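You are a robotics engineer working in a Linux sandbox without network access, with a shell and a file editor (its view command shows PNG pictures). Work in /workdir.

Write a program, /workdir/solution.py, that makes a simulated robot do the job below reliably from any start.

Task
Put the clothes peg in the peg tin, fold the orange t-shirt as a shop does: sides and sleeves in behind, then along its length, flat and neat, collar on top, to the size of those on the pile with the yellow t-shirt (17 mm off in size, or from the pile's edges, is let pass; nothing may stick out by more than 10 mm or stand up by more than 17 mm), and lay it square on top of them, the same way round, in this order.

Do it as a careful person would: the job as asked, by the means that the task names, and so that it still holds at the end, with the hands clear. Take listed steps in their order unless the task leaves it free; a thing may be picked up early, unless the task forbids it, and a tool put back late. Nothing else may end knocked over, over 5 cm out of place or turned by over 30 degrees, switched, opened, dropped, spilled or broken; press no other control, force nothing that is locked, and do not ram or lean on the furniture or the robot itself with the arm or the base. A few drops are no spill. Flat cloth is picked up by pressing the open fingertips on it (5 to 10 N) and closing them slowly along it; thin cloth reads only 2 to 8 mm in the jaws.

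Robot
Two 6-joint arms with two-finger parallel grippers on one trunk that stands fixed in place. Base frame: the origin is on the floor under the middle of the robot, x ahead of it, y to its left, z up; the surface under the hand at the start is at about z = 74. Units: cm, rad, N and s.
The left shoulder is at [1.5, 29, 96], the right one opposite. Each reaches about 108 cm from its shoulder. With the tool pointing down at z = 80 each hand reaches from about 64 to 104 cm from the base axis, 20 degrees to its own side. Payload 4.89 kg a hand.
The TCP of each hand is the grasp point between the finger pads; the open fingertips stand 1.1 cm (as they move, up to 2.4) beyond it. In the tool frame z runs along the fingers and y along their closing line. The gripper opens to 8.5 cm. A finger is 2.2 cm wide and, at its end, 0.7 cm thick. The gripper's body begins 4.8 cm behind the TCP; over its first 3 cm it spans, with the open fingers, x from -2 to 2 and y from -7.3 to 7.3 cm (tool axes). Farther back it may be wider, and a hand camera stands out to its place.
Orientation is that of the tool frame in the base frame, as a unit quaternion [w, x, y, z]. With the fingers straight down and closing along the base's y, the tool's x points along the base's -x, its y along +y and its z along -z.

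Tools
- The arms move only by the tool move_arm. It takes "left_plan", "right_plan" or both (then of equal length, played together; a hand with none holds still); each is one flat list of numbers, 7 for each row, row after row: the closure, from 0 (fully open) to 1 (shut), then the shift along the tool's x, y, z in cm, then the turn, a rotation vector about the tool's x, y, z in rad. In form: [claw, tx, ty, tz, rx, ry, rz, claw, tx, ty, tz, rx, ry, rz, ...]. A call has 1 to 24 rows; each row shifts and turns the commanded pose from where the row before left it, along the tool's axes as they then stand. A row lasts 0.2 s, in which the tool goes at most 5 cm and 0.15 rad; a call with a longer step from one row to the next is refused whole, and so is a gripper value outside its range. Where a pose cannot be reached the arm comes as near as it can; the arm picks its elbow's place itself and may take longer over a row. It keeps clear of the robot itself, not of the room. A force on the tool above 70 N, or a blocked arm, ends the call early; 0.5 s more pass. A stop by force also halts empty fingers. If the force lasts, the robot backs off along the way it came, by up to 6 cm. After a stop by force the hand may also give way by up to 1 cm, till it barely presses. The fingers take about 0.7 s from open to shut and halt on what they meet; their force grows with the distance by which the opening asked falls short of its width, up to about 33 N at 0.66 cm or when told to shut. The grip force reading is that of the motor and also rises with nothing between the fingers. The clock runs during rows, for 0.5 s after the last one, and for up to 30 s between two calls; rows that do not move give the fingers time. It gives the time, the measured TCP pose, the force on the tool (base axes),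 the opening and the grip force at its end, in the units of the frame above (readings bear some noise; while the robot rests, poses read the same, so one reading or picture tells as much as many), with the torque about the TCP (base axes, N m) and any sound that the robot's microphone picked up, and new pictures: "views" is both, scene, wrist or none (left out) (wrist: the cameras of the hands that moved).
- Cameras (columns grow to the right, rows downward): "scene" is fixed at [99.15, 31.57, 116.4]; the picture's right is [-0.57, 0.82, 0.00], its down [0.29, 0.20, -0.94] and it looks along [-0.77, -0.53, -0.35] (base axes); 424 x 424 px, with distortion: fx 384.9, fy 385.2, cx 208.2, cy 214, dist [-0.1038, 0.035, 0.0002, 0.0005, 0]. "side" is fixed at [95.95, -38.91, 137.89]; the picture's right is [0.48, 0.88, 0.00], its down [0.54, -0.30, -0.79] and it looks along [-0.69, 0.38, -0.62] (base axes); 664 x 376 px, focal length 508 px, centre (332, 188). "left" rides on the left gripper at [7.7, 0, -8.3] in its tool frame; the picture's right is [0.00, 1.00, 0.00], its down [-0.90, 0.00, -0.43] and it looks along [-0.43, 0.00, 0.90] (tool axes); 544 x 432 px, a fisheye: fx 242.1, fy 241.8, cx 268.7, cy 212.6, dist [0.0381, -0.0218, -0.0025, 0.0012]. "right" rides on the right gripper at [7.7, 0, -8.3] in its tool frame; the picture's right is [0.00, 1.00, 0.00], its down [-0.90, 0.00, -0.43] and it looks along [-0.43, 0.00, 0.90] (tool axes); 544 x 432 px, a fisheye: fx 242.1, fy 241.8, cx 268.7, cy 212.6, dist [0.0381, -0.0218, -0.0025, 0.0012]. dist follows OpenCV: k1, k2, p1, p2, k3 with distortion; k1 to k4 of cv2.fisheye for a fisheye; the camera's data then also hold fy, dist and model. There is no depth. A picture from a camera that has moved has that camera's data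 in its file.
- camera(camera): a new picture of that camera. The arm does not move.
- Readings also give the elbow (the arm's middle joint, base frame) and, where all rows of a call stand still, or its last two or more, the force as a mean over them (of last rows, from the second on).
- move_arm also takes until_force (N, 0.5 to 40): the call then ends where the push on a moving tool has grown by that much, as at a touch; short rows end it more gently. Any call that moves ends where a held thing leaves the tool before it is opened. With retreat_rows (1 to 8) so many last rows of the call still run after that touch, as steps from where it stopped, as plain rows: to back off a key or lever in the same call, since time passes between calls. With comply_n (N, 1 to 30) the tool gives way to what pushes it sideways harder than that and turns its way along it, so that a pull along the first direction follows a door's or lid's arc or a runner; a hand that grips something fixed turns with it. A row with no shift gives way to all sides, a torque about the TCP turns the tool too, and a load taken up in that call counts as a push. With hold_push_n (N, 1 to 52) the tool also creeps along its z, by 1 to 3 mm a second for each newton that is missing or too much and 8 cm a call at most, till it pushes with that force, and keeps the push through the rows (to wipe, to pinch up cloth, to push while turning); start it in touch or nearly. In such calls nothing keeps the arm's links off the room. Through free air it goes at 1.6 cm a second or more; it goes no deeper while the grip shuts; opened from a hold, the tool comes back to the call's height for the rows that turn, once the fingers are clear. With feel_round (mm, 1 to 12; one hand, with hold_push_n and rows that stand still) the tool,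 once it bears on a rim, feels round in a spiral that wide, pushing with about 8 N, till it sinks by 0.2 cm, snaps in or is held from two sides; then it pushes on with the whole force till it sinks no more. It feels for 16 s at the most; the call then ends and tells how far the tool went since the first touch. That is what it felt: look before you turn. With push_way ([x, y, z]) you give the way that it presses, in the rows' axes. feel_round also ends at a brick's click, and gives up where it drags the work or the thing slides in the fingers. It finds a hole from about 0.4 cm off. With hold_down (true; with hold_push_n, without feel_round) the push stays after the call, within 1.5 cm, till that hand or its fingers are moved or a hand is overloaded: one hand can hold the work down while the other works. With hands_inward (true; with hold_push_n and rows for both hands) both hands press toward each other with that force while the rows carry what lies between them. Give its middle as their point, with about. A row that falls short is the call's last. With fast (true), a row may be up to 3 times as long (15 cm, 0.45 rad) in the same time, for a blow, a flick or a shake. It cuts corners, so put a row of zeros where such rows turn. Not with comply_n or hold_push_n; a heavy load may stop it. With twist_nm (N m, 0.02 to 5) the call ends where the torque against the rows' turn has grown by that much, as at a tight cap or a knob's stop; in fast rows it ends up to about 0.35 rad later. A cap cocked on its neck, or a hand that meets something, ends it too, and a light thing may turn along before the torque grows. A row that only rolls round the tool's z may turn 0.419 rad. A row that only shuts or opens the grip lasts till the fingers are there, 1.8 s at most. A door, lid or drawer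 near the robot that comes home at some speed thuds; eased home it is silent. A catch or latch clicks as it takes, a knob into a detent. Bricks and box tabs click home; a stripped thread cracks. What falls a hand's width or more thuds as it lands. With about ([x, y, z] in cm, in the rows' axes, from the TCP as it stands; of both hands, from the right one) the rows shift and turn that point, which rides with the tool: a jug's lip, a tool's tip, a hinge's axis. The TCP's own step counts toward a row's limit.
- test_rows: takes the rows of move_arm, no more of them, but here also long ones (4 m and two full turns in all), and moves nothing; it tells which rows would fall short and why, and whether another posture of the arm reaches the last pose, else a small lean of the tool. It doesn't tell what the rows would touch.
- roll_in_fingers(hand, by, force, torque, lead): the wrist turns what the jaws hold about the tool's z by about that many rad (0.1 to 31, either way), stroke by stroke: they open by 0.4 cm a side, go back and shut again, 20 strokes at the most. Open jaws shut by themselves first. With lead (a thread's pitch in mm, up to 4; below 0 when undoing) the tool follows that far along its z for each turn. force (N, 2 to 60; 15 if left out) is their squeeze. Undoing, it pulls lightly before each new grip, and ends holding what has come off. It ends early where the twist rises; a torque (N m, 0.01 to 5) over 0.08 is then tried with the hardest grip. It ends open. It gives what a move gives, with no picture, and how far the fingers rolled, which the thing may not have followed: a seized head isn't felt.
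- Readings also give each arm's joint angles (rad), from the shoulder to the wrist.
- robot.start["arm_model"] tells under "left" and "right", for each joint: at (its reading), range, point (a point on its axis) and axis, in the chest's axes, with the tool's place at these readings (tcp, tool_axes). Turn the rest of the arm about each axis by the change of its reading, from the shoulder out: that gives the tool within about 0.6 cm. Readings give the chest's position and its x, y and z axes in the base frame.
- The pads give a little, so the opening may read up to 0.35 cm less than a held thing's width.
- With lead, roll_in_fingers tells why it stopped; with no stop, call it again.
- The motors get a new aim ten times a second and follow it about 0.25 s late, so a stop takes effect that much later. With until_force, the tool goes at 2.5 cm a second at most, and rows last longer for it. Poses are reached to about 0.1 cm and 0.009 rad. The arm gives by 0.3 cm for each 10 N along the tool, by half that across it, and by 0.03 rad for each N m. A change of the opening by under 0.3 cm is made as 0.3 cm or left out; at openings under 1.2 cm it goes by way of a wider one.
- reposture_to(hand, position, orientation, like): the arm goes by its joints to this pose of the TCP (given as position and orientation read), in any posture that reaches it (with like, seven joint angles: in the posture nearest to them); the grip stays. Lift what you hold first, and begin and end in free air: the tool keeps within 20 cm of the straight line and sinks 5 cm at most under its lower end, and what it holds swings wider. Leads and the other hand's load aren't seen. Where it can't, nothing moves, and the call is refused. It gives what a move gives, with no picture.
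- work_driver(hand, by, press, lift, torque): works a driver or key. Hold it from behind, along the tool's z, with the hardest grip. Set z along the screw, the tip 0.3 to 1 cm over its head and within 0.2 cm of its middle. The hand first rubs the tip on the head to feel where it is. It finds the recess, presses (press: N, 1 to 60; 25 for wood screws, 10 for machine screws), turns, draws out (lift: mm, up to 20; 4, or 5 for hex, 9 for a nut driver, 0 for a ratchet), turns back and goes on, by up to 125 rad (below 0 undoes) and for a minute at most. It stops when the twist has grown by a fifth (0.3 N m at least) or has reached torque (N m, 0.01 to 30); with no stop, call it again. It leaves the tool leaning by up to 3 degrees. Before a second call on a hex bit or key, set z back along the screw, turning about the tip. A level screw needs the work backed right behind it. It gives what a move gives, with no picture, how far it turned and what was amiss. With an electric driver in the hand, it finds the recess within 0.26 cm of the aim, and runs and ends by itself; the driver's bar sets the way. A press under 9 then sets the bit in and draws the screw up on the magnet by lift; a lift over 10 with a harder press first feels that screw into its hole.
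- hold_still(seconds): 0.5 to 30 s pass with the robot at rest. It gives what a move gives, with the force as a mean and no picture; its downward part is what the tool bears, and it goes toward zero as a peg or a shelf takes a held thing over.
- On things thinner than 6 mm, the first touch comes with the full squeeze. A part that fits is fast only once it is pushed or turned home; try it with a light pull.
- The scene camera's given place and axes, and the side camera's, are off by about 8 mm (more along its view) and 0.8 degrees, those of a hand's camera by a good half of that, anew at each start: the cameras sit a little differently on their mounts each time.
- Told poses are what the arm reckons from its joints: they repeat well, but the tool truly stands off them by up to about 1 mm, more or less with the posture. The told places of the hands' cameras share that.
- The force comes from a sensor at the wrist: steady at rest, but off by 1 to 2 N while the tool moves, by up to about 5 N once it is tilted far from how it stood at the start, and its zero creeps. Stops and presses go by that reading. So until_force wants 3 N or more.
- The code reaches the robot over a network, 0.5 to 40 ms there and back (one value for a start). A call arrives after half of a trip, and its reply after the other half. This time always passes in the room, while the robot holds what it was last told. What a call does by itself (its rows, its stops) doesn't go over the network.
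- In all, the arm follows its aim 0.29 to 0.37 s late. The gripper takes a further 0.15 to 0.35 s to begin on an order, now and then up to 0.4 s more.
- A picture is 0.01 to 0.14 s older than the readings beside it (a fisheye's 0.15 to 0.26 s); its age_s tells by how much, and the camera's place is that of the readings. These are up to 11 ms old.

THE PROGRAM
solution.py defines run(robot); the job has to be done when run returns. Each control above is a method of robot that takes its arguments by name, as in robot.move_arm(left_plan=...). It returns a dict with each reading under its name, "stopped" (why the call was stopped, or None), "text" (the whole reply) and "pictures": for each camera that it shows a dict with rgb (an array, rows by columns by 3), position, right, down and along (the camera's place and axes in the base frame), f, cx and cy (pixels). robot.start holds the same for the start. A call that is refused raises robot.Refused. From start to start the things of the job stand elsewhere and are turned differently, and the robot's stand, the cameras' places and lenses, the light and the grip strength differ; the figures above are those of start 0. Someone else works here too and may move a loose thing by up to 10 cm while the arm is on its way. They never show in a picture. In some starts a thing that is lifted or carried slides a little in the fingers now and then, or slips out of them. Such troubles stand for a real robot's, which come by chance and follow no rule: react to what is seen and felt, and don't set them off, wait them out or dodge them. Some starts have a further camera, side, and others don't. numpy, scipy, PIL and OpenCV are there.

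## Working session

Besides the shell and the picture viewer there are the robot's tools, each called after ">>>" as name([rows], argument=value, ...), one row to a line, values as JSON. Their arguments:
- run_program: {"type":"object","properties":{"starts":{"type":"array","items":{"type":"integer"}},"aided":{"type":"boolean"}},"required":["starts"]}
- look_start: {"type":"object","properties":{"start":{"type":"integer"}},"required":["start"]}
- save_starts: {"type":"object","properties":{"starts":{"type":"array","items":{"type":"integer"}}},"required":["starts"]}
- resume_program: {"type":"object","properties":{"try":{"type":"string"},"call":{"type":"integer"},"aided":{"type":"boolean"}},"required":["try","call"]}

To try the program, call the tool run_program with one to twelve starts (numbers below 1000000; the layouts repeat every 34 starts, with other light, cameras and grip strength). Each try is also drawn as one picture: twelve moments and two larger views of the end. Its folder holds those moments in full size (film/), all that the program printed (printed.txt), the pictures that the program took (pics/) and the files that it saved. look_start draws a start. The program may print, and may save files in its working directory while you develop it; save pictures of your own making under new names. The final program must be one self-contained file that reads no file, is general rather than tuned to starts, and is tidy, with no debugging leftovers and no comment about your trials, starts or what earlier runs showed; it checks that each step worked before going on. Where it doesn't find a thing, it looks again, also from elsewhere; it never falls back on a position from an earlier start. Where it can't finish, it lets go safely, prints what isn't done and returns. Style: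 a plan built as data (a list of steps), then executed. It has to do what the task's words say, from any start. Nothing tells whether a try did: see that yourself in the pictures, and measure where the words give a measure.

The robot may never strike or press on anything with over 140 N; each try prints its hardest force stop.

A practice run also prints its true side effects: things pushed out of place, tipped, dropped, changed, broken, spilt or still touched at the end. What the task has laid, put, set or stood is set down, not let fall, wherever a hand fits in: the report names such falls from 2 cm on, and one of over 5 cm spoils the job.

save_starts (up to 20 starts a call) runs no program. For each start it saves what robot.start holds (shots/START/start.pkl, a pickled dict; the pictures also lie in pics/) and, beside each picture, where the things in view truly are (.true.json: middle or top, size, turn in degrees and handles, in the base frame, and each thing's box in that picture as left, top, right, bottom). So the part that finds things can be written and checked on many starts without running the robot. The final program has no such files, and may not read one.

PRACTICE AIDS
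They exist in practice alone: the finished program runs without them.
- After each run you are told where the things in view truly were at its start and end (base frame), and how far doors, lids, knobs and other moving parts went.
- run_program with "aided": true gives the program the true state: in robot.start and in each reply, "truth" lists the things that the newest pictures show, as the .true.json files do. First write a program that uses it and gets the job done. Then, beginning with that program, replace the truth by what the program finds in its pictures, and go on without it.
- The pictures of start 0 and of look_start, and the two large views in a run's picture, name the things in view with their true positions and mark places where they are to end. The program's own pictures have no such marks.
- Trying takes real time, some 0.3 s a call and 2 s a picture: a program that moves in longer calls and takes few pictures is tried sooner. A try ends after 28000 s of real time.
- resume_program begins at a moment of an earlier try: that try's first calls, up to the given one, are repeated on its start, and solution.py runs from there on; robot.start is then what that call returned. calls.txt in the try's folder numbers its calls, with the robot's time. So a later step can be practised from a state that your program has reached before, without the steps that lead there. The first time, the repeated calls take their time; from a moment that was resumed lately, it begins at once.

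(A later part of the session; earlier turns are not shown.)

```bash
cd /workdir; cat src/b_pictures.py src/c_finding.py
```

```text
# ---------------------------------------------------------------- pictures

class Grid:
    """A square patch of the table as an image: rows run along x, columns along y."""

    def __init__(self, centre, radius, per_cm):
        self.origin = np.asarray(centre, float)[:2] - radius
        self.per_cm = per_cm
        self.size = int(2 * radius * per_cm) + 1
        self.places = self.xy(np.moveaxis(np.indices((self.size, self.size)), 0, -1))

    def xy(self, cells):
        return self.origin + np.asarray(cells, float) / self.per_cm

    def sample(self, image, xy, outside=0.0):
        cells = (np.reshape(xy, (-1, 2)) - self.origin).T * self.per_cm
        return ndimage.map_coordinates(image, cells, output=float, order=1, cval=outside).reshape(np.shape(xy)[:-1])

    def morphed(self, mask, operation, cm):
        side = 2 * int(round(cm * self.per_cm)) + 1
        return cv2.morphologyEx(mask.astype(np.uint8), operation, cv2.getStructuringElement(cv2.MORPH_ELLIPSE, (side, side))) > 0

    def opened(self, mask, cm):
        return self.morphed(mask, cv2.MORPH_OPEN, cm)

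    def grown(self, mask, cm):
        return self.morphed(mask, cv2.MORPH_DILATE, cm)

    def usual(self, image, cm):
        """The median of what lies within so many cm."""
        coarse = ndimage.median_filter(image[::self.per_cm, ::self.per_cm], 2 * int(cm) + 1)
        return cv2.resize(coarse, image.shape)

    def depth(self, mask):
        """The distance to the mask's outline, above zero inside it."""
        return (ndimage.distance_transform_edt(mask) - ndimage.distance_transform_edt(~mask) + 0.5 - mask) / self.per_cm

    def area(self, mask):
        return mask.sum() / self.per_cm ** 2

    def blobs(self, mask, least):
        """The connected parts of at least so many square cm, with their holes filled."""
        labels, _ = ndimage.label(mask)
        sizes = np.bincount(labels.ravel())[1:]
        return [ndimage.binary_fill_holes(labels == i + 1) for i in np.flatnonzero(sizes >= least * self.per_cm ** 2)]

    def outline(self, mask):
        """The mask's outline, anticlockwise."""
        contours, _ = cv2.findContours(mask.astype(np.uint8), cv2.RETR_EXTERNAL, cv2.CHAIN_APPROX_NONE)
        return self.xy(max(contours, key=len)[:, 0, ::-1])


class View:
    """A picture of a hand camera, with the error of its mount (shift and turn, in its own axes) taken out."""

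    def __init__(self, picture, mount, opening=FULL_OPENING):
        self.picture, self.opening = picture, opening
        told = np.array([picture["right"], picture["down"], picture["along"]], float).T
        self.position = np.array(picture["position"]) + told @ mount[:3]
        self.axes = told @ turned(mount[3:])

    def plan(self, grid, z):
        """The picture as seen from straight above on the level z, and where neither lens rim nor gripper hides it."""
        p, k = self.picture, self.picture["dist"]
        x, y, depth = np.moveaxis((np.insert(grid.places, 2, z, 2) - self.position) @ self.axes, -1, 0)
        radius = np.hypot(x, y) + 1e-9
        angle = np.minimum(np.arctan2(radius, depth), 1.5)
        scale = angle * np.polyval([k[3], k[2], k[1], k[0], 1.0], angle ** 2) / radius
        right, down = np.float32(p["f"] * x * scale), np.float32(p["fy"] * y * scale)
        image = cv2.remap(p["rgb"], right + np.float32(p["cx"]), down + np.float32(p["cy"]), cv2.INTER_LINEAR)
        aside = np.abs(right)
        fingers = (down > 26) & (aside > 8.6 * self.opening if self.opening > 2 else (aside < 65) | (down > 45 + 0.55 * aside))
        return image, (np.hypot(right, down) < 262) & (down > 2 - p["cy"]) & (down < 135) & ~fingers

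    def onto(self, points, z):
        """Where the rays through points meet the level z."""
        rays = points - self.position
        return self.position[:2] + rays[..., :2] * (z - self.position[2]) / rays[..., 2:]


def grain_matches(grid, first, second):
    """Spots of the table's grain in two plans: where each shows them, and how sharply in each direction."""
    (a, a_valid), (b, b_valid) = first, second
    half, search = int(3.5 * grid.per_cm), int(2.2 * grid.per_cm)
    rim = half + search
    usable = ndimage.minimum_filter(a_valid & b_valid, 2 * half + 1)
    for r, c in itertools.product(range(rim, grid.size - rim, half), repeat=2):
        if not usable[r, c]:
            continue
        score = cv2.matchTemplate(b[r - rim:r + rim + 1, c - rim:c + rim + 1],
                                  a[r - half:r + half + 1, c - half:c + half + 1], cv2.TM_CCOEFF_NORMED)
        i, j = np.unravel_index(score.argmax(), score.shape)
        if score[i, j] < 0.55 or min(i, j) == 0 or max(i, j) == 2 * search:
            continue
        s = score[i - 1:i + 2, j - 1:j + 2].astype(float)
        twist = (s[0, 2] + s[2, 0] - s[0, 0] - s[2, 2]) / 4
        bend = np.array([[2 * s[1, 1] - s[0, 1] - s[2, 1], twist], [twist, 2 * s[1, 1] - s[1, 0] - s[1, 2]]])
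        if np.linalg.eigvalsh(bend)[0] > 0.002:
            fine = np.linalg.solve(bend, [s[2, 1] - s[0, 1], s[1, 2] - s[1, 0]]) / 2
            yield grid.xy((r, c)), grid.xy(fine + (r + i - search, c + j - search)), np.linalg.cholesky(bend).T


def calibrated_mounts(pictures, centre):
    """The errors of both hand cameras' mounts that make their (hand, picture) of the table agree."""
    grid = Grid(centre, 38, 4)
    views, plans = [View(picture, np.zeros(6)) for _, picture in pictures], []
    for view in views:
        image, valid = view.plan(grid, TABLE)
        grey = np.log(image.astype(np.float32).mean(2) + 8)
        detail = cv2.GaussianBlur(grey, (0, 0), 0.8) - cv2.GaussianBlur(grey, (0, 0), 4)
        steep = norm(grid.places - view.position[:2]) < 1.1 * (view.position[2] - TABLE)
        plans.append((np.clip(detail, -0.05, 0.05), valid & steep))
    pairs = []
    for pair in itertools.combinations(range(len(views)), 2):
        found = [np.array(part) for part in zip(*grain_matches(grid, plans[pair[0]], plans[pair[1]]))]
        if found:
            rays = [(np.insert(xy, 2, TABLE, 1) - views[k].position) @ views[k].axes for k, xy in zip(pair, found)]
            pairs.append((pair, rays, found[2]))

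    def misfit(values):
        mounts = dict(zip(HANDS, values.reshape(2, 6)))
        trial = [View(picture, mounts[hand]) for hand, picture in pictures]
        parts = [0.02 * values / np.tile([0.5, 0.5, 0.5, 0.01, 0.01, 0.01], 2)]
        for pair, rays, weight in pairs:
            a, b = (trial[k].onto(trial[k].position + ray @ trial[k].axes.T, TABLE) for k, ray in zip(pair, rays))
            parts.append(np.einsum("nij,nj->ni", weight, a - b).ravel())
        return np.concatenate(parts)

    values = np.zeros(12)
    for scale in (0.2, 0.06, 0.02):
        values = optimize.least_squares(misfit, values, loss="cauchy", f_scale=scale, x_scale="jac", max_nfev=25).x
    return dict(zip(HANDS, values.reshape(2, 6)))


def tints(image):
    """Redness, yellowness and brightness, on a logarithmic scale."""
    red, green, blue = np.moveaxis(np.log(cv2.GaussianBlur(image.astype(np.float32), (0, 0), 0.7) + 6), -1, 0)
    return np.stack([red - green, green - blue, green], -1)


class Colours:
    """How the colours of a view's plan differ from those of the bare table, whose front edge is given."""

    def __init__(self, view, edge, grid, z):
        wide = Grid(view.position, 32, 1)
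        image, valid = view.plan(wide, TABLE)
        tint = tints(image)[valid & (edge.local(wide.places)[..., 0] > 1)]
        wood = tint[(np.abs(tint[:, :2] - (0.13, 0.33)) < (0.23, 0.33)).all(1) & (tint[:, 2] > 3.8)]
        image, self.valid = view.plan(grid, z)
        reference = np.median(wood, 0) if len(wood) > 50 else (0.15, 0.3, 5.0)
        self.red, self.yellow, self.light = np.moveaxis(tints(image) - reference, -1, 0)
        self.orange = np.minimum(self.red - 0.5 * self.yellow, self.red + 0.05)
        self.on_table = edge.local(grid.places)[..., 0] > 0.3
        self.view, self.grid, self.z = view, grid, z

    def cloth(self):
        """All that is orange, even where glare pales it; its blurred rim counts from half of the strength nearby."""
        faint = self.valid & (self.orange > np.where(self.on_table, 0.065, 0.2))
        nearby = ndimage.maximum_filter(self.orange, int(1.6 * self.grid.per_cm))
        rim = self.grid.grown(self.grid.opened(~faint, 0.6), 0.5)
        return self.grid.opened(faint & ~(rim & (self.orange < 0.45 * nearby)), 0.2)

    def yellow_cloth(self):
        return self.valid & (self.yellow > 0.38) & (self.orange < -0.1)

    def green(self):
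        return self.valid & (self.red < -0.33) & (self.yellow > -0.45) & (self.yellow > 0.6 * self.red)

    def white_or_blue(self):
        return self.valid & (self.red < 0.08) & (self.yellow < -0.08)

    def bare(self):
        return (self.red > -0.22) & (self.yellow < 0.42) & (self.light > -1.35) & (self.orange < 0.17)

    def plain(self):
        """What has the table's colour and does not stand out from its surroundings."""
        layers = ((self.red, 0.1), (self.yellow, 0.13), (self.light, 0.45))
        return np.all([np.abs(layer - self.grid.usual(layer, 5)) < most for layer, most in layers], 0) & self.bare()


def height_map(views, grid, levels):
    """For each place, the level at which two views of the cloth's weave agree best."""
    def blurred(image, cm):
        return cv2.GaussianBlur(image, (0, 0), cm * grid.per_cm)

    def weave(view, z):
        grey = np.log(view.plan(grid, z)[0].astype(np.float32).mean(2) + 8)
        detail = blurred(grey, 0.08) - blurred(grey, 0.5)
        return detail / np.sqrt(blurred(detail ** 2, 0.5) + 1e-5)

    return levels[np.argmax([blurred(weave(views[0], z) * weave(views[1], z), 0.9) for z in levels], 0)]


# ---------------------------------------------------------------- finding things

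# The flat shirt: ahead from the middle of its neck toward the hem, and to the left.
SHIRT_LENGTH, BODY_HALF = 42.6, 16.0
NECK_POINT, SHOULDER_POINT, CUFF_TOP, CUFF_BOTTOM, ARMPIT = np.array(
    [(-1.6, 5.5), (2.7, 13.5), (8.5, 23.0), (16.3, 20.0), (15.8, 15.7)])
SHIRT_OUTLINE = mirrored([(0, 0), NECK_POINT, SHOULDER_POINT, CUFF_TOP, CUFF_BOTTOM, ARMPIT, (SHIRT_LENGTH, BODY_HALF)])
# A folded shirt: ahead from its middle toward the collar, and to the left, in halves of its length and width.
FOLDED_OUTLINE = mirrored([(0.88, 0), (0.91, 0.35), (1.0, 0.57), (0.87, 0.68), (0.8, 1.0), (-0.9, 0.95), (-0.98, 0.85), (-1.0, 0)])

TIN_SIDE = 11.0

Pile = namedtuple("Pile", "frame length width top")


class Shape:
    """The orange shirt's silhouette on the table."""

    def __init__(self, grid, mask, face_up=False):
        self.grid, self.mask, self.face_up = grid, mask, face_up
        self.depths = grid.depth(mask)
        self.outline = grid.outline(mask)
        self.centre = grid.places[mask].mean(0)
        self.area = grid.area(mask)

    def depth(self, xy):
        return self.grid.sample(self.depths, xy, -10.0)

    def edge(self, start, direction):
        """The last of the cloth along a ray."""
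        points = start + np.arange(0, 30, 0.1)[:, None] * direction
        inside = np.flatnonzero(self.depth(points) > 0)
        if not len(inside):
            raise Trouble("the shirt does not lie where it should")
        return points[inside[-1]]

    def fitted(self, frame, model):
        """The frame, moved so that points given in it lie on the outline, and how far inside each then is."""
        def misfit(change):
            return self.depth(frame.moved(*change).world(model))

        change = np.zeros(3)
        for scale in (2.0, 0.4):
            change = optimize.least_squares(misfit, change, loss="cauchy", f_scale=scale, x_scale=(1, 1, 3)).x
        return frame.moved(*change), misfit(change)


def find_shirt(colours, near):
    """The orange thing nearest to a place, or None."""
    grid = colours.grid
    blobs = [blob for blob in grid.blobs(colours.cloth(), 70) if np.percentile(colours.orange[blob], 80) > 0.15]
    if not blobs:
        return None
    mask = min(blobs, key=lambda blob: np.percentile(norm(grid.places[blob] - near), 20))
    return Shape(grid, mask, grid.area(grid.opened(mask & colours.white_or_blue(), 0.3)) > 4)


def find_edge(views, shirt):
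    """The table's front edge: a frame on it whose ahead points into the table."""
    grid = Grid(shirt - (18, 0), 36, 4)
    steps = []
    for view in views:
        image, valid = view.plan(grid, TABLE)
        step = ndimage.gaussian_filter(tints(image) * (3, 2, 1), (1.2, 2, 0), order=(1, 0, 0))
        steps.append(np.where(ndimage.minimum_filter(valid, 7), np.minimum(norm(step), 0.06), np.nan))
    steps = np.ma.masked_invalid(steps)
    agreed = steps.sum(0).filled(0) / np.maximum(steps.count(0), 4)
    line = spaced([(0, -30), (0, 30)], 0.5)
    frames = [Frame(shirt, angle).moved(-back) for angle in np.arange(-12, 12.1, 1) for back in np.arange(5, 50, 0.25)]
    strengths = np.percentile(grid.sample(agreed, np.array([frame.world(line) for frame in frames])), 35, axis=1)
    backs = np.array([frame.local(shirt)[0] for frame in frames])
    nearest = backs[strengths > 0.6 * strengths.max()].min()
    return frames[np.argmax(strengths * (backs < nearest + 2.5))]


def find_tin(colours):
    """A frame on the middle of the green tin, along one of its sides, or None."""
    for blob in colours.grid.blobs(colours.green(), 25):
        middle, sides, angle = cv2.minAreaRect(np.float32(colours.grid.places[blob]))
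        if 8.5 < min(sides) and max(sides) < 18:
            return Frame(middle, angle)
    return None


def find_peg(plans, near):
    """A frame on the peg, ahead along it, or None: a short bar, yellower than the table, with plain table on three sides."""
    grid = plans[0].grid
    tans, others = [], []
    for colours in plans:
        shirt = grid.grown(grid.opened(colours.cloth(), 1.3), 0.5)
        other = ~(colours.on_table & colours.bare()) & ~shirt
        tan = np.clip(colours.yellow - grid.usual(colours.yellow, 4.5), 0, 0.2)
        tans.append(np.where(colours.valid, tan * ~shirt * (np.abs(colours.orange) < 0.2) * (colours.light > -1.5), np.nan))
        others.append(np.where(colours.valid, np.where(other, 0.2, tan * ~shirt), np.nan))
    tan, other = (np.float32(np.ma.masked_invalid(layers).mean(0).filled(unseen)) for layers, unseen in ((tans, 0), (others, 0.2)))
    likely = np.exp(-(norm(grid.places - near) / 45) ** 2)
    patch = Grid((0, 0), 8, grid.per_cm)

    def mean(image, part):
        return cv2.filter2D(image, -1, np.float32(part / part.sum()))

    best, peg = 0.065, None
    for angle in range(-90, 90, 5):
        along, aside = np.moveaxis(Frame((0, 0), angle).local(patch.places), -1, 0)
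        round_it = [(np.abs(along) < 4) & (np.abs(way * aside - 2.4) < 0.9) for way in (1, -1)]
        round_it += [(np.abs(way * along - 6) < 1.5) & (np.abs(aside) < 1) for way in (1, -1)]
        second = np.sort([mean(other, part) for part in round_it], 0)[2]
        score = (mean(tan, (np.abs(along) < 3.8) & (np.abs(aside) < 0.9)) - 1.5 * second) * likely
        if score.max() > best:
            best, peg = score.max(), Frame(grid.places[np.unravel_index(score.argmax(), score.shape)], angle)
    return peg


def find_pile(plans, known=None):
    """The yellow shirt on its pile, ahead toward its collar, or None; a known pile gives its size and height."""
    sights, guess = [], None
    for colours in plans:
        grid = colours.grid
        mask = max(grid.blobs(colours.yellow_cloth(), 40), key=np.sum, default=None)
        if mask is None:
            continue
        hidden = grid.grown(~colours.valid | grid.opened(colours.cloth(), 1.8), 0.8)
        outline = grid.outline(mask)[::3]
        sights.append((colours.view, np.insert(outline[grid.sample(hidden, outline, 1) < 0.5], 2, colours.z, 1)))
        if guess is None or grid.area(mask) > guess[0]:
            guess = grid.area(mask), grid.places[mask].mean(0)
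    if sum(len(points) for _, points in sights) < 40:
        return None
    model = Grid((0, 0), 20, 10)
    usual = np.array([21.9, 18.0, TABLE + 4.2] if known is None else known[1:])
    inside = np.zeros((model.size, model.size), np.uint8)
    cv2.fillPoly(inside, [np.int32(np.round((FOLDED_OUTLINE * usual[:2] / 2 - model.origin) * model.per_cm))[:, ::-1]], 1)
    depths = model.depth(inside > 0)

    def misfit(values):
        points = np.vstack([view.onto(seen, values[5] - 0.8) for view, seen in sights])
        local = Frame(values[:2], values[2]).local(points) * usual[:2] / values[3:5]
        return np.append(model.sample(depths, local, -8.0), (values[3:] - usual) * (1 if known is None else 30))

    starts = [(*guess[1], angle) for angle in range(0, 360, 45)]
    if known is not None:
        starts = [(*known.frame.origin, known.frame.angle), (*guess[1], known.frame.angle)]
    fit = min((optimize.least_squares(misfit, (*start, *usual), loss="soft_l1", f_scale=0.2, x_scale=(1, 1, 5, 1, 1, 1))
               for start in starts), key=lambda fit: fit.cost)
    if np.median(np.abs(fit.fun)) > 0.4:
        return None
    return Pile(Frame(fit.x[:2], fit.x[2]), *fit.x[3:])


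def find_hem(shape):
    """A frame on the middle of the hem, ahead out of the shirt, or None: a straight end between two square corners."""
    model = spaced([(-10, BODY_HALF), (0, BODY_HALF), (0, -BODY_HALF), (-10, -BODY_HALF)], 1.0)
    corners = cv2.approxPolyDP(np.float32(shape.outline), 1.2, True)[:, 0]
    best, hem = 0.55, None
    for a, b in zip(corners, np.roll(corners, -1, 0)):
        if norm(b - a) > 12:
            side = Frame((a + b) / 2, bearing(b - a) - 90)
            spare = abs(BODY_HALF - norm(b - a) / 2)
            for shift in (0, spare, -spare):
                frame, misfit = shape.fitted(side.moved(0, shift), model)
                close = np.exp(-(misfit / 2.0) ** 2)
                score = min(close[:8].mean(), close[-8:].mean()) * close[8:-8].mean()
                if score > best:
                    best, hem = score, frame
    return hem


def find_flat_shirt(shape):
    """The frame of the shirt if it lies open from hem to neck, else None."""
    hem = find_hem(shape)
    if hem is None:
        return None
    body = spaced([(22, BODY_HALF), (SHIRT_LENGTH, BODY_HALF), (SHIRT_LENGTH, -BODY_HALF), (22, -BODY_HALF)], 2.0)
    neck = spaced(mirrored([(0, 0), NECK_POINT, (NECK_POINT + SHOULDER_POINT) / 2])[[2, 1, 0, 4, 3]], 0.7)
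    frame, misfit = shape.fitted(hem.moved(-SHIRT_LENGTH), np.vstack([body, neck]))
    if np.percentile(np.abs(misfit), 85) > 1.6 or shape.depth(frame.world(spaced([(5, 11), (5, -11)], 2))).min() < 0:
        return None
    return frame


def straightened(shape, frame, stations):
    """The frame, moved onto the middle line of a folded shirt, whose sides are taken at stations along it."""
    for _ in range(2):
        middles = [np.mean([frame.local(shape.edge(frame.world((s, 0)), way * frame.left))[1] for way in (1, -1)])
                   for s in stations]
        slope, offset = np.polyfit(stations, middles, 1)
        frame = frame.moved(0, offset, np.degrees(np.arctan(slope)))
    return frame


def half_widths(shape, frame, stations, ways=(1, -1)):
    """How far the cloth reaches to the left (1) and to the right (-1) at stations along a frame."""
    return np.array([[way * frame.local(shape.edge(frame.world((s, 0)), way * frame.left))[1] for way in ways]
                     for s in stations])
```

```bash
cd /workdir; cat src/d_handling.py src/e_table.py
```

```text
# ---------------------------------------------------------------- handling cloth

# One fingertip stands on the cloth at the anchor; the other comes from outward of it and sweeps the cloth's end up to it.
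# Of the two ways round that the hand can do so, the one nearer to yaw is preferred.
Bite = namedtuple("Bite", "anchor outward yaw")


def ways_to_bite(hand, bite):
    """Efforts, tool axes and balls of the poses in reach whose fingertips are level and close about along outward."""
    ways = []
    for swerve, flip, lean in itertools.product(range(-40, 41, 8), (90, -90), range(-40, 41, 4)):
        yaw = bearing(bite.outward) + flip + swerve
        axes = leaned(pointing_down(yaw), lean, heading(yaw))
        arm = posture(hand, at(bite.anchor + 1.5 * bite.outward, TABLE + 3.5), axes)
        if arm.spare >= 1.6 and abs(arm.roll) < 155 and arm.room > 31:
            ways.append((lean ** 2 / 20 + swerve ** 2 / 10 + 0.1 * abs(wrap(yaw - swerve - bite.yaw)), axes, arm.balls))
    if not ways:
        raise Trouble(f"the {hand} hand cannot pinch at {np.round(bite.anchor)}")
    return [np.array(column) for column in zip(*sorted(ways, key=lambda way: way[0])[:200])]


def easiest_axes(bites):
    """For each hand, the tool axes for its bite; two hands keep clear of each other."""
    efforts, axes, balls = zip(*(ways_to_bite(hand, bite) for hand, bite in bites.items()))
    chosen = [0]
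    if len(bites) == 2:
        both = np.where(gap(balls[0][:, None], balls[1]) > 1.8, efforts[0][:, None] + efforts[1], np.inf)
        if np.isinf(both.min()):
            raise Trouble("the hands are in each other's way")
        chosen = np.unravel_index(both.argmin(), both.shape)
    return {hand: ways[index] for hand, ways, index in zip(bites, axes, chosen)}


def sweep_up(arms, bites, axes, opening, thickness, push):
    """Presses the open fingertips on the cloth and closes them along it."""
    spots, sweeps = {}, {}
    for hand, bite in bites.items():
        closing, pointing = axes[hand][:2, 1], axes[hand][:2, 2]
        sweeps[hand] = closing * np.sign(closing @ bite.outward)
        spots[hand] = at(bite.anchor + sweeps[hand] * opening / 2 + unit(pointing) * min(0.8, 3 * norm(pointing)),
                         TABLE + thickness + 1.1 * norm(pointing))
    arms.travel({hand: (*reachable(hand, spots[hand] + 7 * UP, axes[hand]), opening) for hand in bites})
    arms.move({hand: [(spots[hand] + 3.5 * UP, axes[hand])] for hand in bites}, rest=1)
    unloaded = {hand: arms.force(hand)[2] for hand in bites}
    arms.move({hand: [(spots[hand] - 0.1 * UP,)] for hand in bites}, step=0.5, until_force=6)
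    for _ in range(16):
        felt = {hand: arms.force(hand)[2] - unloaded[hand] for hand in bites}
        if all(abs(force - push) < 1.8 for force in felt.values()):
            break
        arms.move({hand: [(arms.tip(hand) + UP * (-0.25 if force < 1 else min((force - push) / 28, 0.5)),)]
                   for hand, force in felt.items()}, rest=1)
    rise = 0.02 * opening + 0.006 * opening ** 2   # the fingertips reach farther as they close
    widths = [*np.linspace(opening, 1.3, max(2, round(opening / 0.8)))[1:], 0.0]
    arms.move({hand: [(arms.tip(hand) + (1 - width / opening) * at(-sweeps[hand] * (opening - 0.3) / 2, rise), None, width)
                      for width in widths] for hand in bites}, rest=3)


def pinch(arms, bites, opening, thickness=0.2):
    """Takes the cloth; a hand that closes on nothing tries once more, wider and firmer."""
    axes = easiest_axes(bites)
    sweep_up(arms, bites, axes, opening, thickness, 4.5)
    again = {hand: bite._replace(anchor=bite.anchor - 0.5 * bite.outward) for hand, bite in bites.items() if not arms.holds(hand)}
    if again:
        let_go(arms, dict.fromkeys(again, (0, 0)))
        sweep_up(arms, again, axes, opening + 1.2, thickness, 6.5)
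    if not all(map(arms.holds, bites)):
        let_go(arms, {hand: 1.5 * bite.outward for hand, bite in bites.items()})
        raise Missed("the fingers did not get the cloth")


def check_held(arms, hands):
    for hand in hands:
        if not arms.holds(hand):
            raise Trouble(f"the cloth has slipped from the {hand} hand")


def let_go(arms, brushes, opening=2.6, rise=0.0):
    """Opens the fingers and takes them away, first by a level brush that lays the pinched end of the cloth down."""
    starts = {hand: arms.tip(hand) + UP * abs(arms.axes(hand)[2, 1]) * opening / 2 for hand in brushes}
    arms.move({hand: [(starts[hand], None, opening)] for hand in brushes})
    arms.move({hand: [reachable(hand, starts[hand] + at(brush, z - norm(arms.axes(hand)[:2, 2])), arms.axes(hand))
                      for z in (rise, 7)] for hand, brush in brushes.items()}, step=3)


class Span:
    """Both hands as they hold the cloth: the two ends of a level bar, which is moved by a frame on its middle."""

    def __init__(self, arms):
        left, right = (arms.tip(hand)[:2] for hand in HANDS)
        self.arms, self.z = arms, arms.tip("left")[2]
        self.frame = Frame((left + right) / 2, bearing(left - right) - 90)
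        self.half = norm(left - right) / 2
        self.yaws = {hand: yaw_of(arms.axes(hand)) - self.frame.angle for hand in HANDS}

    def poses(self, frame, z):
        """The poses of the left and the right hand, whose fingers point inward as far as their wrists need."""
        for inward in range(0, 37, 3):
            poses = [reachable(hand, at(frame.world((0, SIDE[hand] * self.half)), z),
                               leaned(pointing_down(self.yaws[hand] + frame.angle), inward, -SIDE[hand] * frame.left))
                     for hand in HANDS]
            if gap(*(posture(hand, *pose).balls for hand, pose in zip(HANDS, poses))) > 2.2:
                return poses
        raise Trouble("the hands are in each other's way")

    def move(self, stations, **options):
        """Goes through a list of (frame, height), turning by small steps."""
        path = []
        for frame, z in stations:
            turn = wrap(frame.angle - self.frame.angle)
            for share in np.linspace(0, 1, int(abs(turn) / 15) + 2)[1:]:
                between = Frame(self.frame.origin + share * (frame.origin - self.frame.origin), self.frame.angle + share * turn)
                path.append(self.poses(between, self.z + share * (z - self.z)))
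            self.frame, self.z = frame, z
        self.arms.move(dict(zip(HANDS, zip(*path))), **options)
        check_held(self.arms, HANDS)

    def tauten(self, most, pull=1.2):
        """Takes the hands apart till the cloth between them pulls, or to a half spacing of most."""
        def tension():
            self.move([(self.frame, self.z)], rest=2)
            return (self.arms.force("right") - self.arms.force("left"))[:2] @ self.frame.left / 2

        slack = tension()
        while self.half < most:
            self.half += 0.3
            if tension() - slack > pull:
                break


# ---------------------------------------------------------------- the work table

AHEAD, ASIDE = (1, 0), (0, 1)

# One of the hands has to get to the point, and to pinch there along closing unless that is None.
Task = namedtuple("Task", "hands point closing")


def both_hands(ahead, aside, closing=None):
    return [Task([hand], (ahead, SIDE[hand] * aside), closing) for hand in HANDS]


class Bench:
    """The arms with their cameras, and what they have found out about the table."""

    def __init__(self, robot):
        self.arms = Arms(robot)
        self.mounts = {hand: np.zeros(6) for hand in HANDS}
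        self.shirt = np.mean([self.arms.tip(hand)[:2] for hand in HANDS], 0)   # where it was last seen or laid
        self.edge = Frame(self.shirt - (22, 0), 0)
        self.peg = self.tin = self.pile = None
        self.axis = None                                                       # the shirt's frame, once it lies flat
        self.area = self.free = None                                           # a grid, and where it shows nothing in the way
        self.refuge = self.shirt, 10                                           # where to set down what is held, and from how high
        self.last_look = None, None

    def view(self, hand):
        return View(self.arms.picture(hand), self.mounts[hand], self.arms.width(hand))

    def colours(self, view, grid, z):
        return Colours(view, self.edge, grid, z)

    def parked(self, hand, target):
        """A pose off to the hand's own side, out of the other's way and view."""
        y = SIDE[hand] * max(SIDE[hand] * target[1] + 42, 16)
        return reachable(hand, at((np.clip(target[0] - 10, 48, 62), y), TABLE + 30), pointing_down(-15 * SIDE[hand]))

    def look(self, hand, target, height=48, yaw=0, opening=FULL_OPENING, park=True):
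        """A view from so high over the target, or from as near to that as the arm gets."""
        if park and norm(self.arms.tip(OTHER[hand])[:2] - self.arms.tip(hand)[:2]) < 25:
            self.arms.travel({each: self.parked(each, self.arms.tip(hand)[:2] + (0, -20 * SIDE[each])) for each in HANDS})
        outward = outward_of(hand, target)
        for back in sorted(range(-30, 70, 3), key=abs):
            axes = leaned(pointing_down(yaw), np.degrees(np.arctan2(back, height)), outward)
            tip = at(target - back * outward - 0.15 * height * heading(yaw), TABLE + height) - axes @ CAMERA
            arm = posture(hand, tip, axes)
            if arm.spare > 1.8 and arm.room > 33 and abs(arm.roll) < 165:
                break
        else:
            raise Trouble(f"the {hand} camera does not get over {np.round(target)}")
        goals = {hand: (tip, axes, opening)}
        if park:
            goals[OTHER[hand]] = self.parked(OTHER[hand], target)
        self.arms.travel(goals, rest=1)
        return self.view(hand)

    def nearer_hand(self, xy):
        return min(HANDS, key=lambda hand: norm(xy - SHOULDER[hand][:2]))

    def search(self, finder, near, what, height=48, hand=None):
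        """What a finder makes of a view near a place; where it finds nothing, it gets views from elsewhere."""
        for offset, yaw in (((0, 0), 0), ((0, 0), 70), ((0, 16), 0), ((0, -16), 0), ((14, 0), 0), ((-10, 0), -70)):
            target = near + offset
            found = finder(self.look(hand or self.nearer_hand(target), target, height, yaw))
            if found is not None:
                return found
            height, hand = 48, None
        raise Trouble(f"the {what} is not to be seen")

    def see_shirt(self, z=TABLE + 0.4):
        """The whole of the shirt's silhouette on a level; a new view is taken unless the arms stand as at the last one."""
        def finder(view):
            colours = self.colours(view, Grid(self.shirt, 40, 5), z)
            shape = find_shirt(colours, self.shirt)
            if shape is not None:
                self.shirt = shape.centre
                if not (colours.grid.grown(shape.mask, 0.6) & ~colours.valid).any():
                    self.last_look = self.arms.reading, view
                    return shape
            return None

        reading, view = self.last_look
        hand = "right" if z < TABLE + 3 else None
        return reading is self.arms.reading and finder(view) or self.search(finder, self.shirt, "orange shirt", 50, hand)

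    def pile_in(self, view):
        return find_pile([self.colours(view, Grid(self.pile.frame.origin, 32, 6), self.pile.top - 0.8)], self.pile)

    def see_pile(self):
        self.pile = self.search(self.pile_in, self.pile.frame.origin, "pile", 42)

    def beside_things(self, margin):
        """The part of the area that is clear of the pile and the tin by a margin."""
        things = ((self.pile.frame, (self.pile.length / 2, self.pile.width / 2)), (self.tin, (TIN_SIDE / 2,) * 2))
        return np.all([(np.abs(frame.local(self.area.places)) - half).max(-1) > margin for frame, half in things], 0)

    def map_table(self, views):
        """Notes where most views show the table bare, but for the things of the job."""
        self.area = Grid(self.edge.world((25, -5)), 70, 2)
        seen, taken = np.zeros((2, self.area.size, self.area.size))
        for view in views:
            colours = self.colours(view, self.area, TABLE)
            steep = norm(self.area.places - view.position[:2]) < 1.25 * (view.position[2] - TABLE)
            shown = steep & colours.on_table & ~self.area.grown(~colours.valid, 1)
            shirt = find_shirt(colours, self.shirt)
            seen += shown
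            taken += shown & ~colours.plain() & (shirt is None or ~self.area.grown(shirt.mask, 3))
        self.free = (seen > 0) & ~self.area.opened(taken > 0.45 * seen, 0.3)
        self.free |= ~self.beside_things(3) | (norm(self.area.places - self.peg.origin) < 7)

    def room_for(self, footprint, tasks, angles, edge_gaps):
        """The frame in which a footprint, given by its left half, lies best on the bare table and the tasks are easiest."""
        footprint = np.vstack([spaced(footprint, 4) * (1, share) for share in np.linspace(-1, 1, 9)])
        clearance = self.area.depth(self.free & self.beside_things(0) | (self.edge.local(self.area.places)[..., 0] < 1))
        origins = self.edge.world(list(itertools.product(range(-8, 30), range(-50, 30))))
        options = []
        for angle in angles:
            turn = Frame((0, 0), self.edge.angle + angle)
            points = origins[:, None] + turn.world(footprint)
            gaps = self.edge.local(points)[..., 0].min(1)
            cost = 4 * np.maximum(0, 3 - self.area.sample(clearance, points).min(1)) ** 2
            cost += 1.5 * (gaps - np.clip(gaps, *edge_gaps)) ** 2 + 0.0006 * (angle - angles[0]) ** 2
            cost += 0.001 * norm(points.mean(1) - self.shirt) ** 2
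            for hands, point, closing in tasks:
                places, line = origins + turn.world(point), None if closing is None else turn.world(closing)
                cost += np.min([strain(hand, places, line) for hand in hands], 0) ** 2
            options.append((cost.min(), Frame(origins[cost.argmin()], turn.angle)))
        best = min(options, key=lambda option: option[0])[1]
        self.refuge = best.world(footprint.mean(0)), 48
        return best
```

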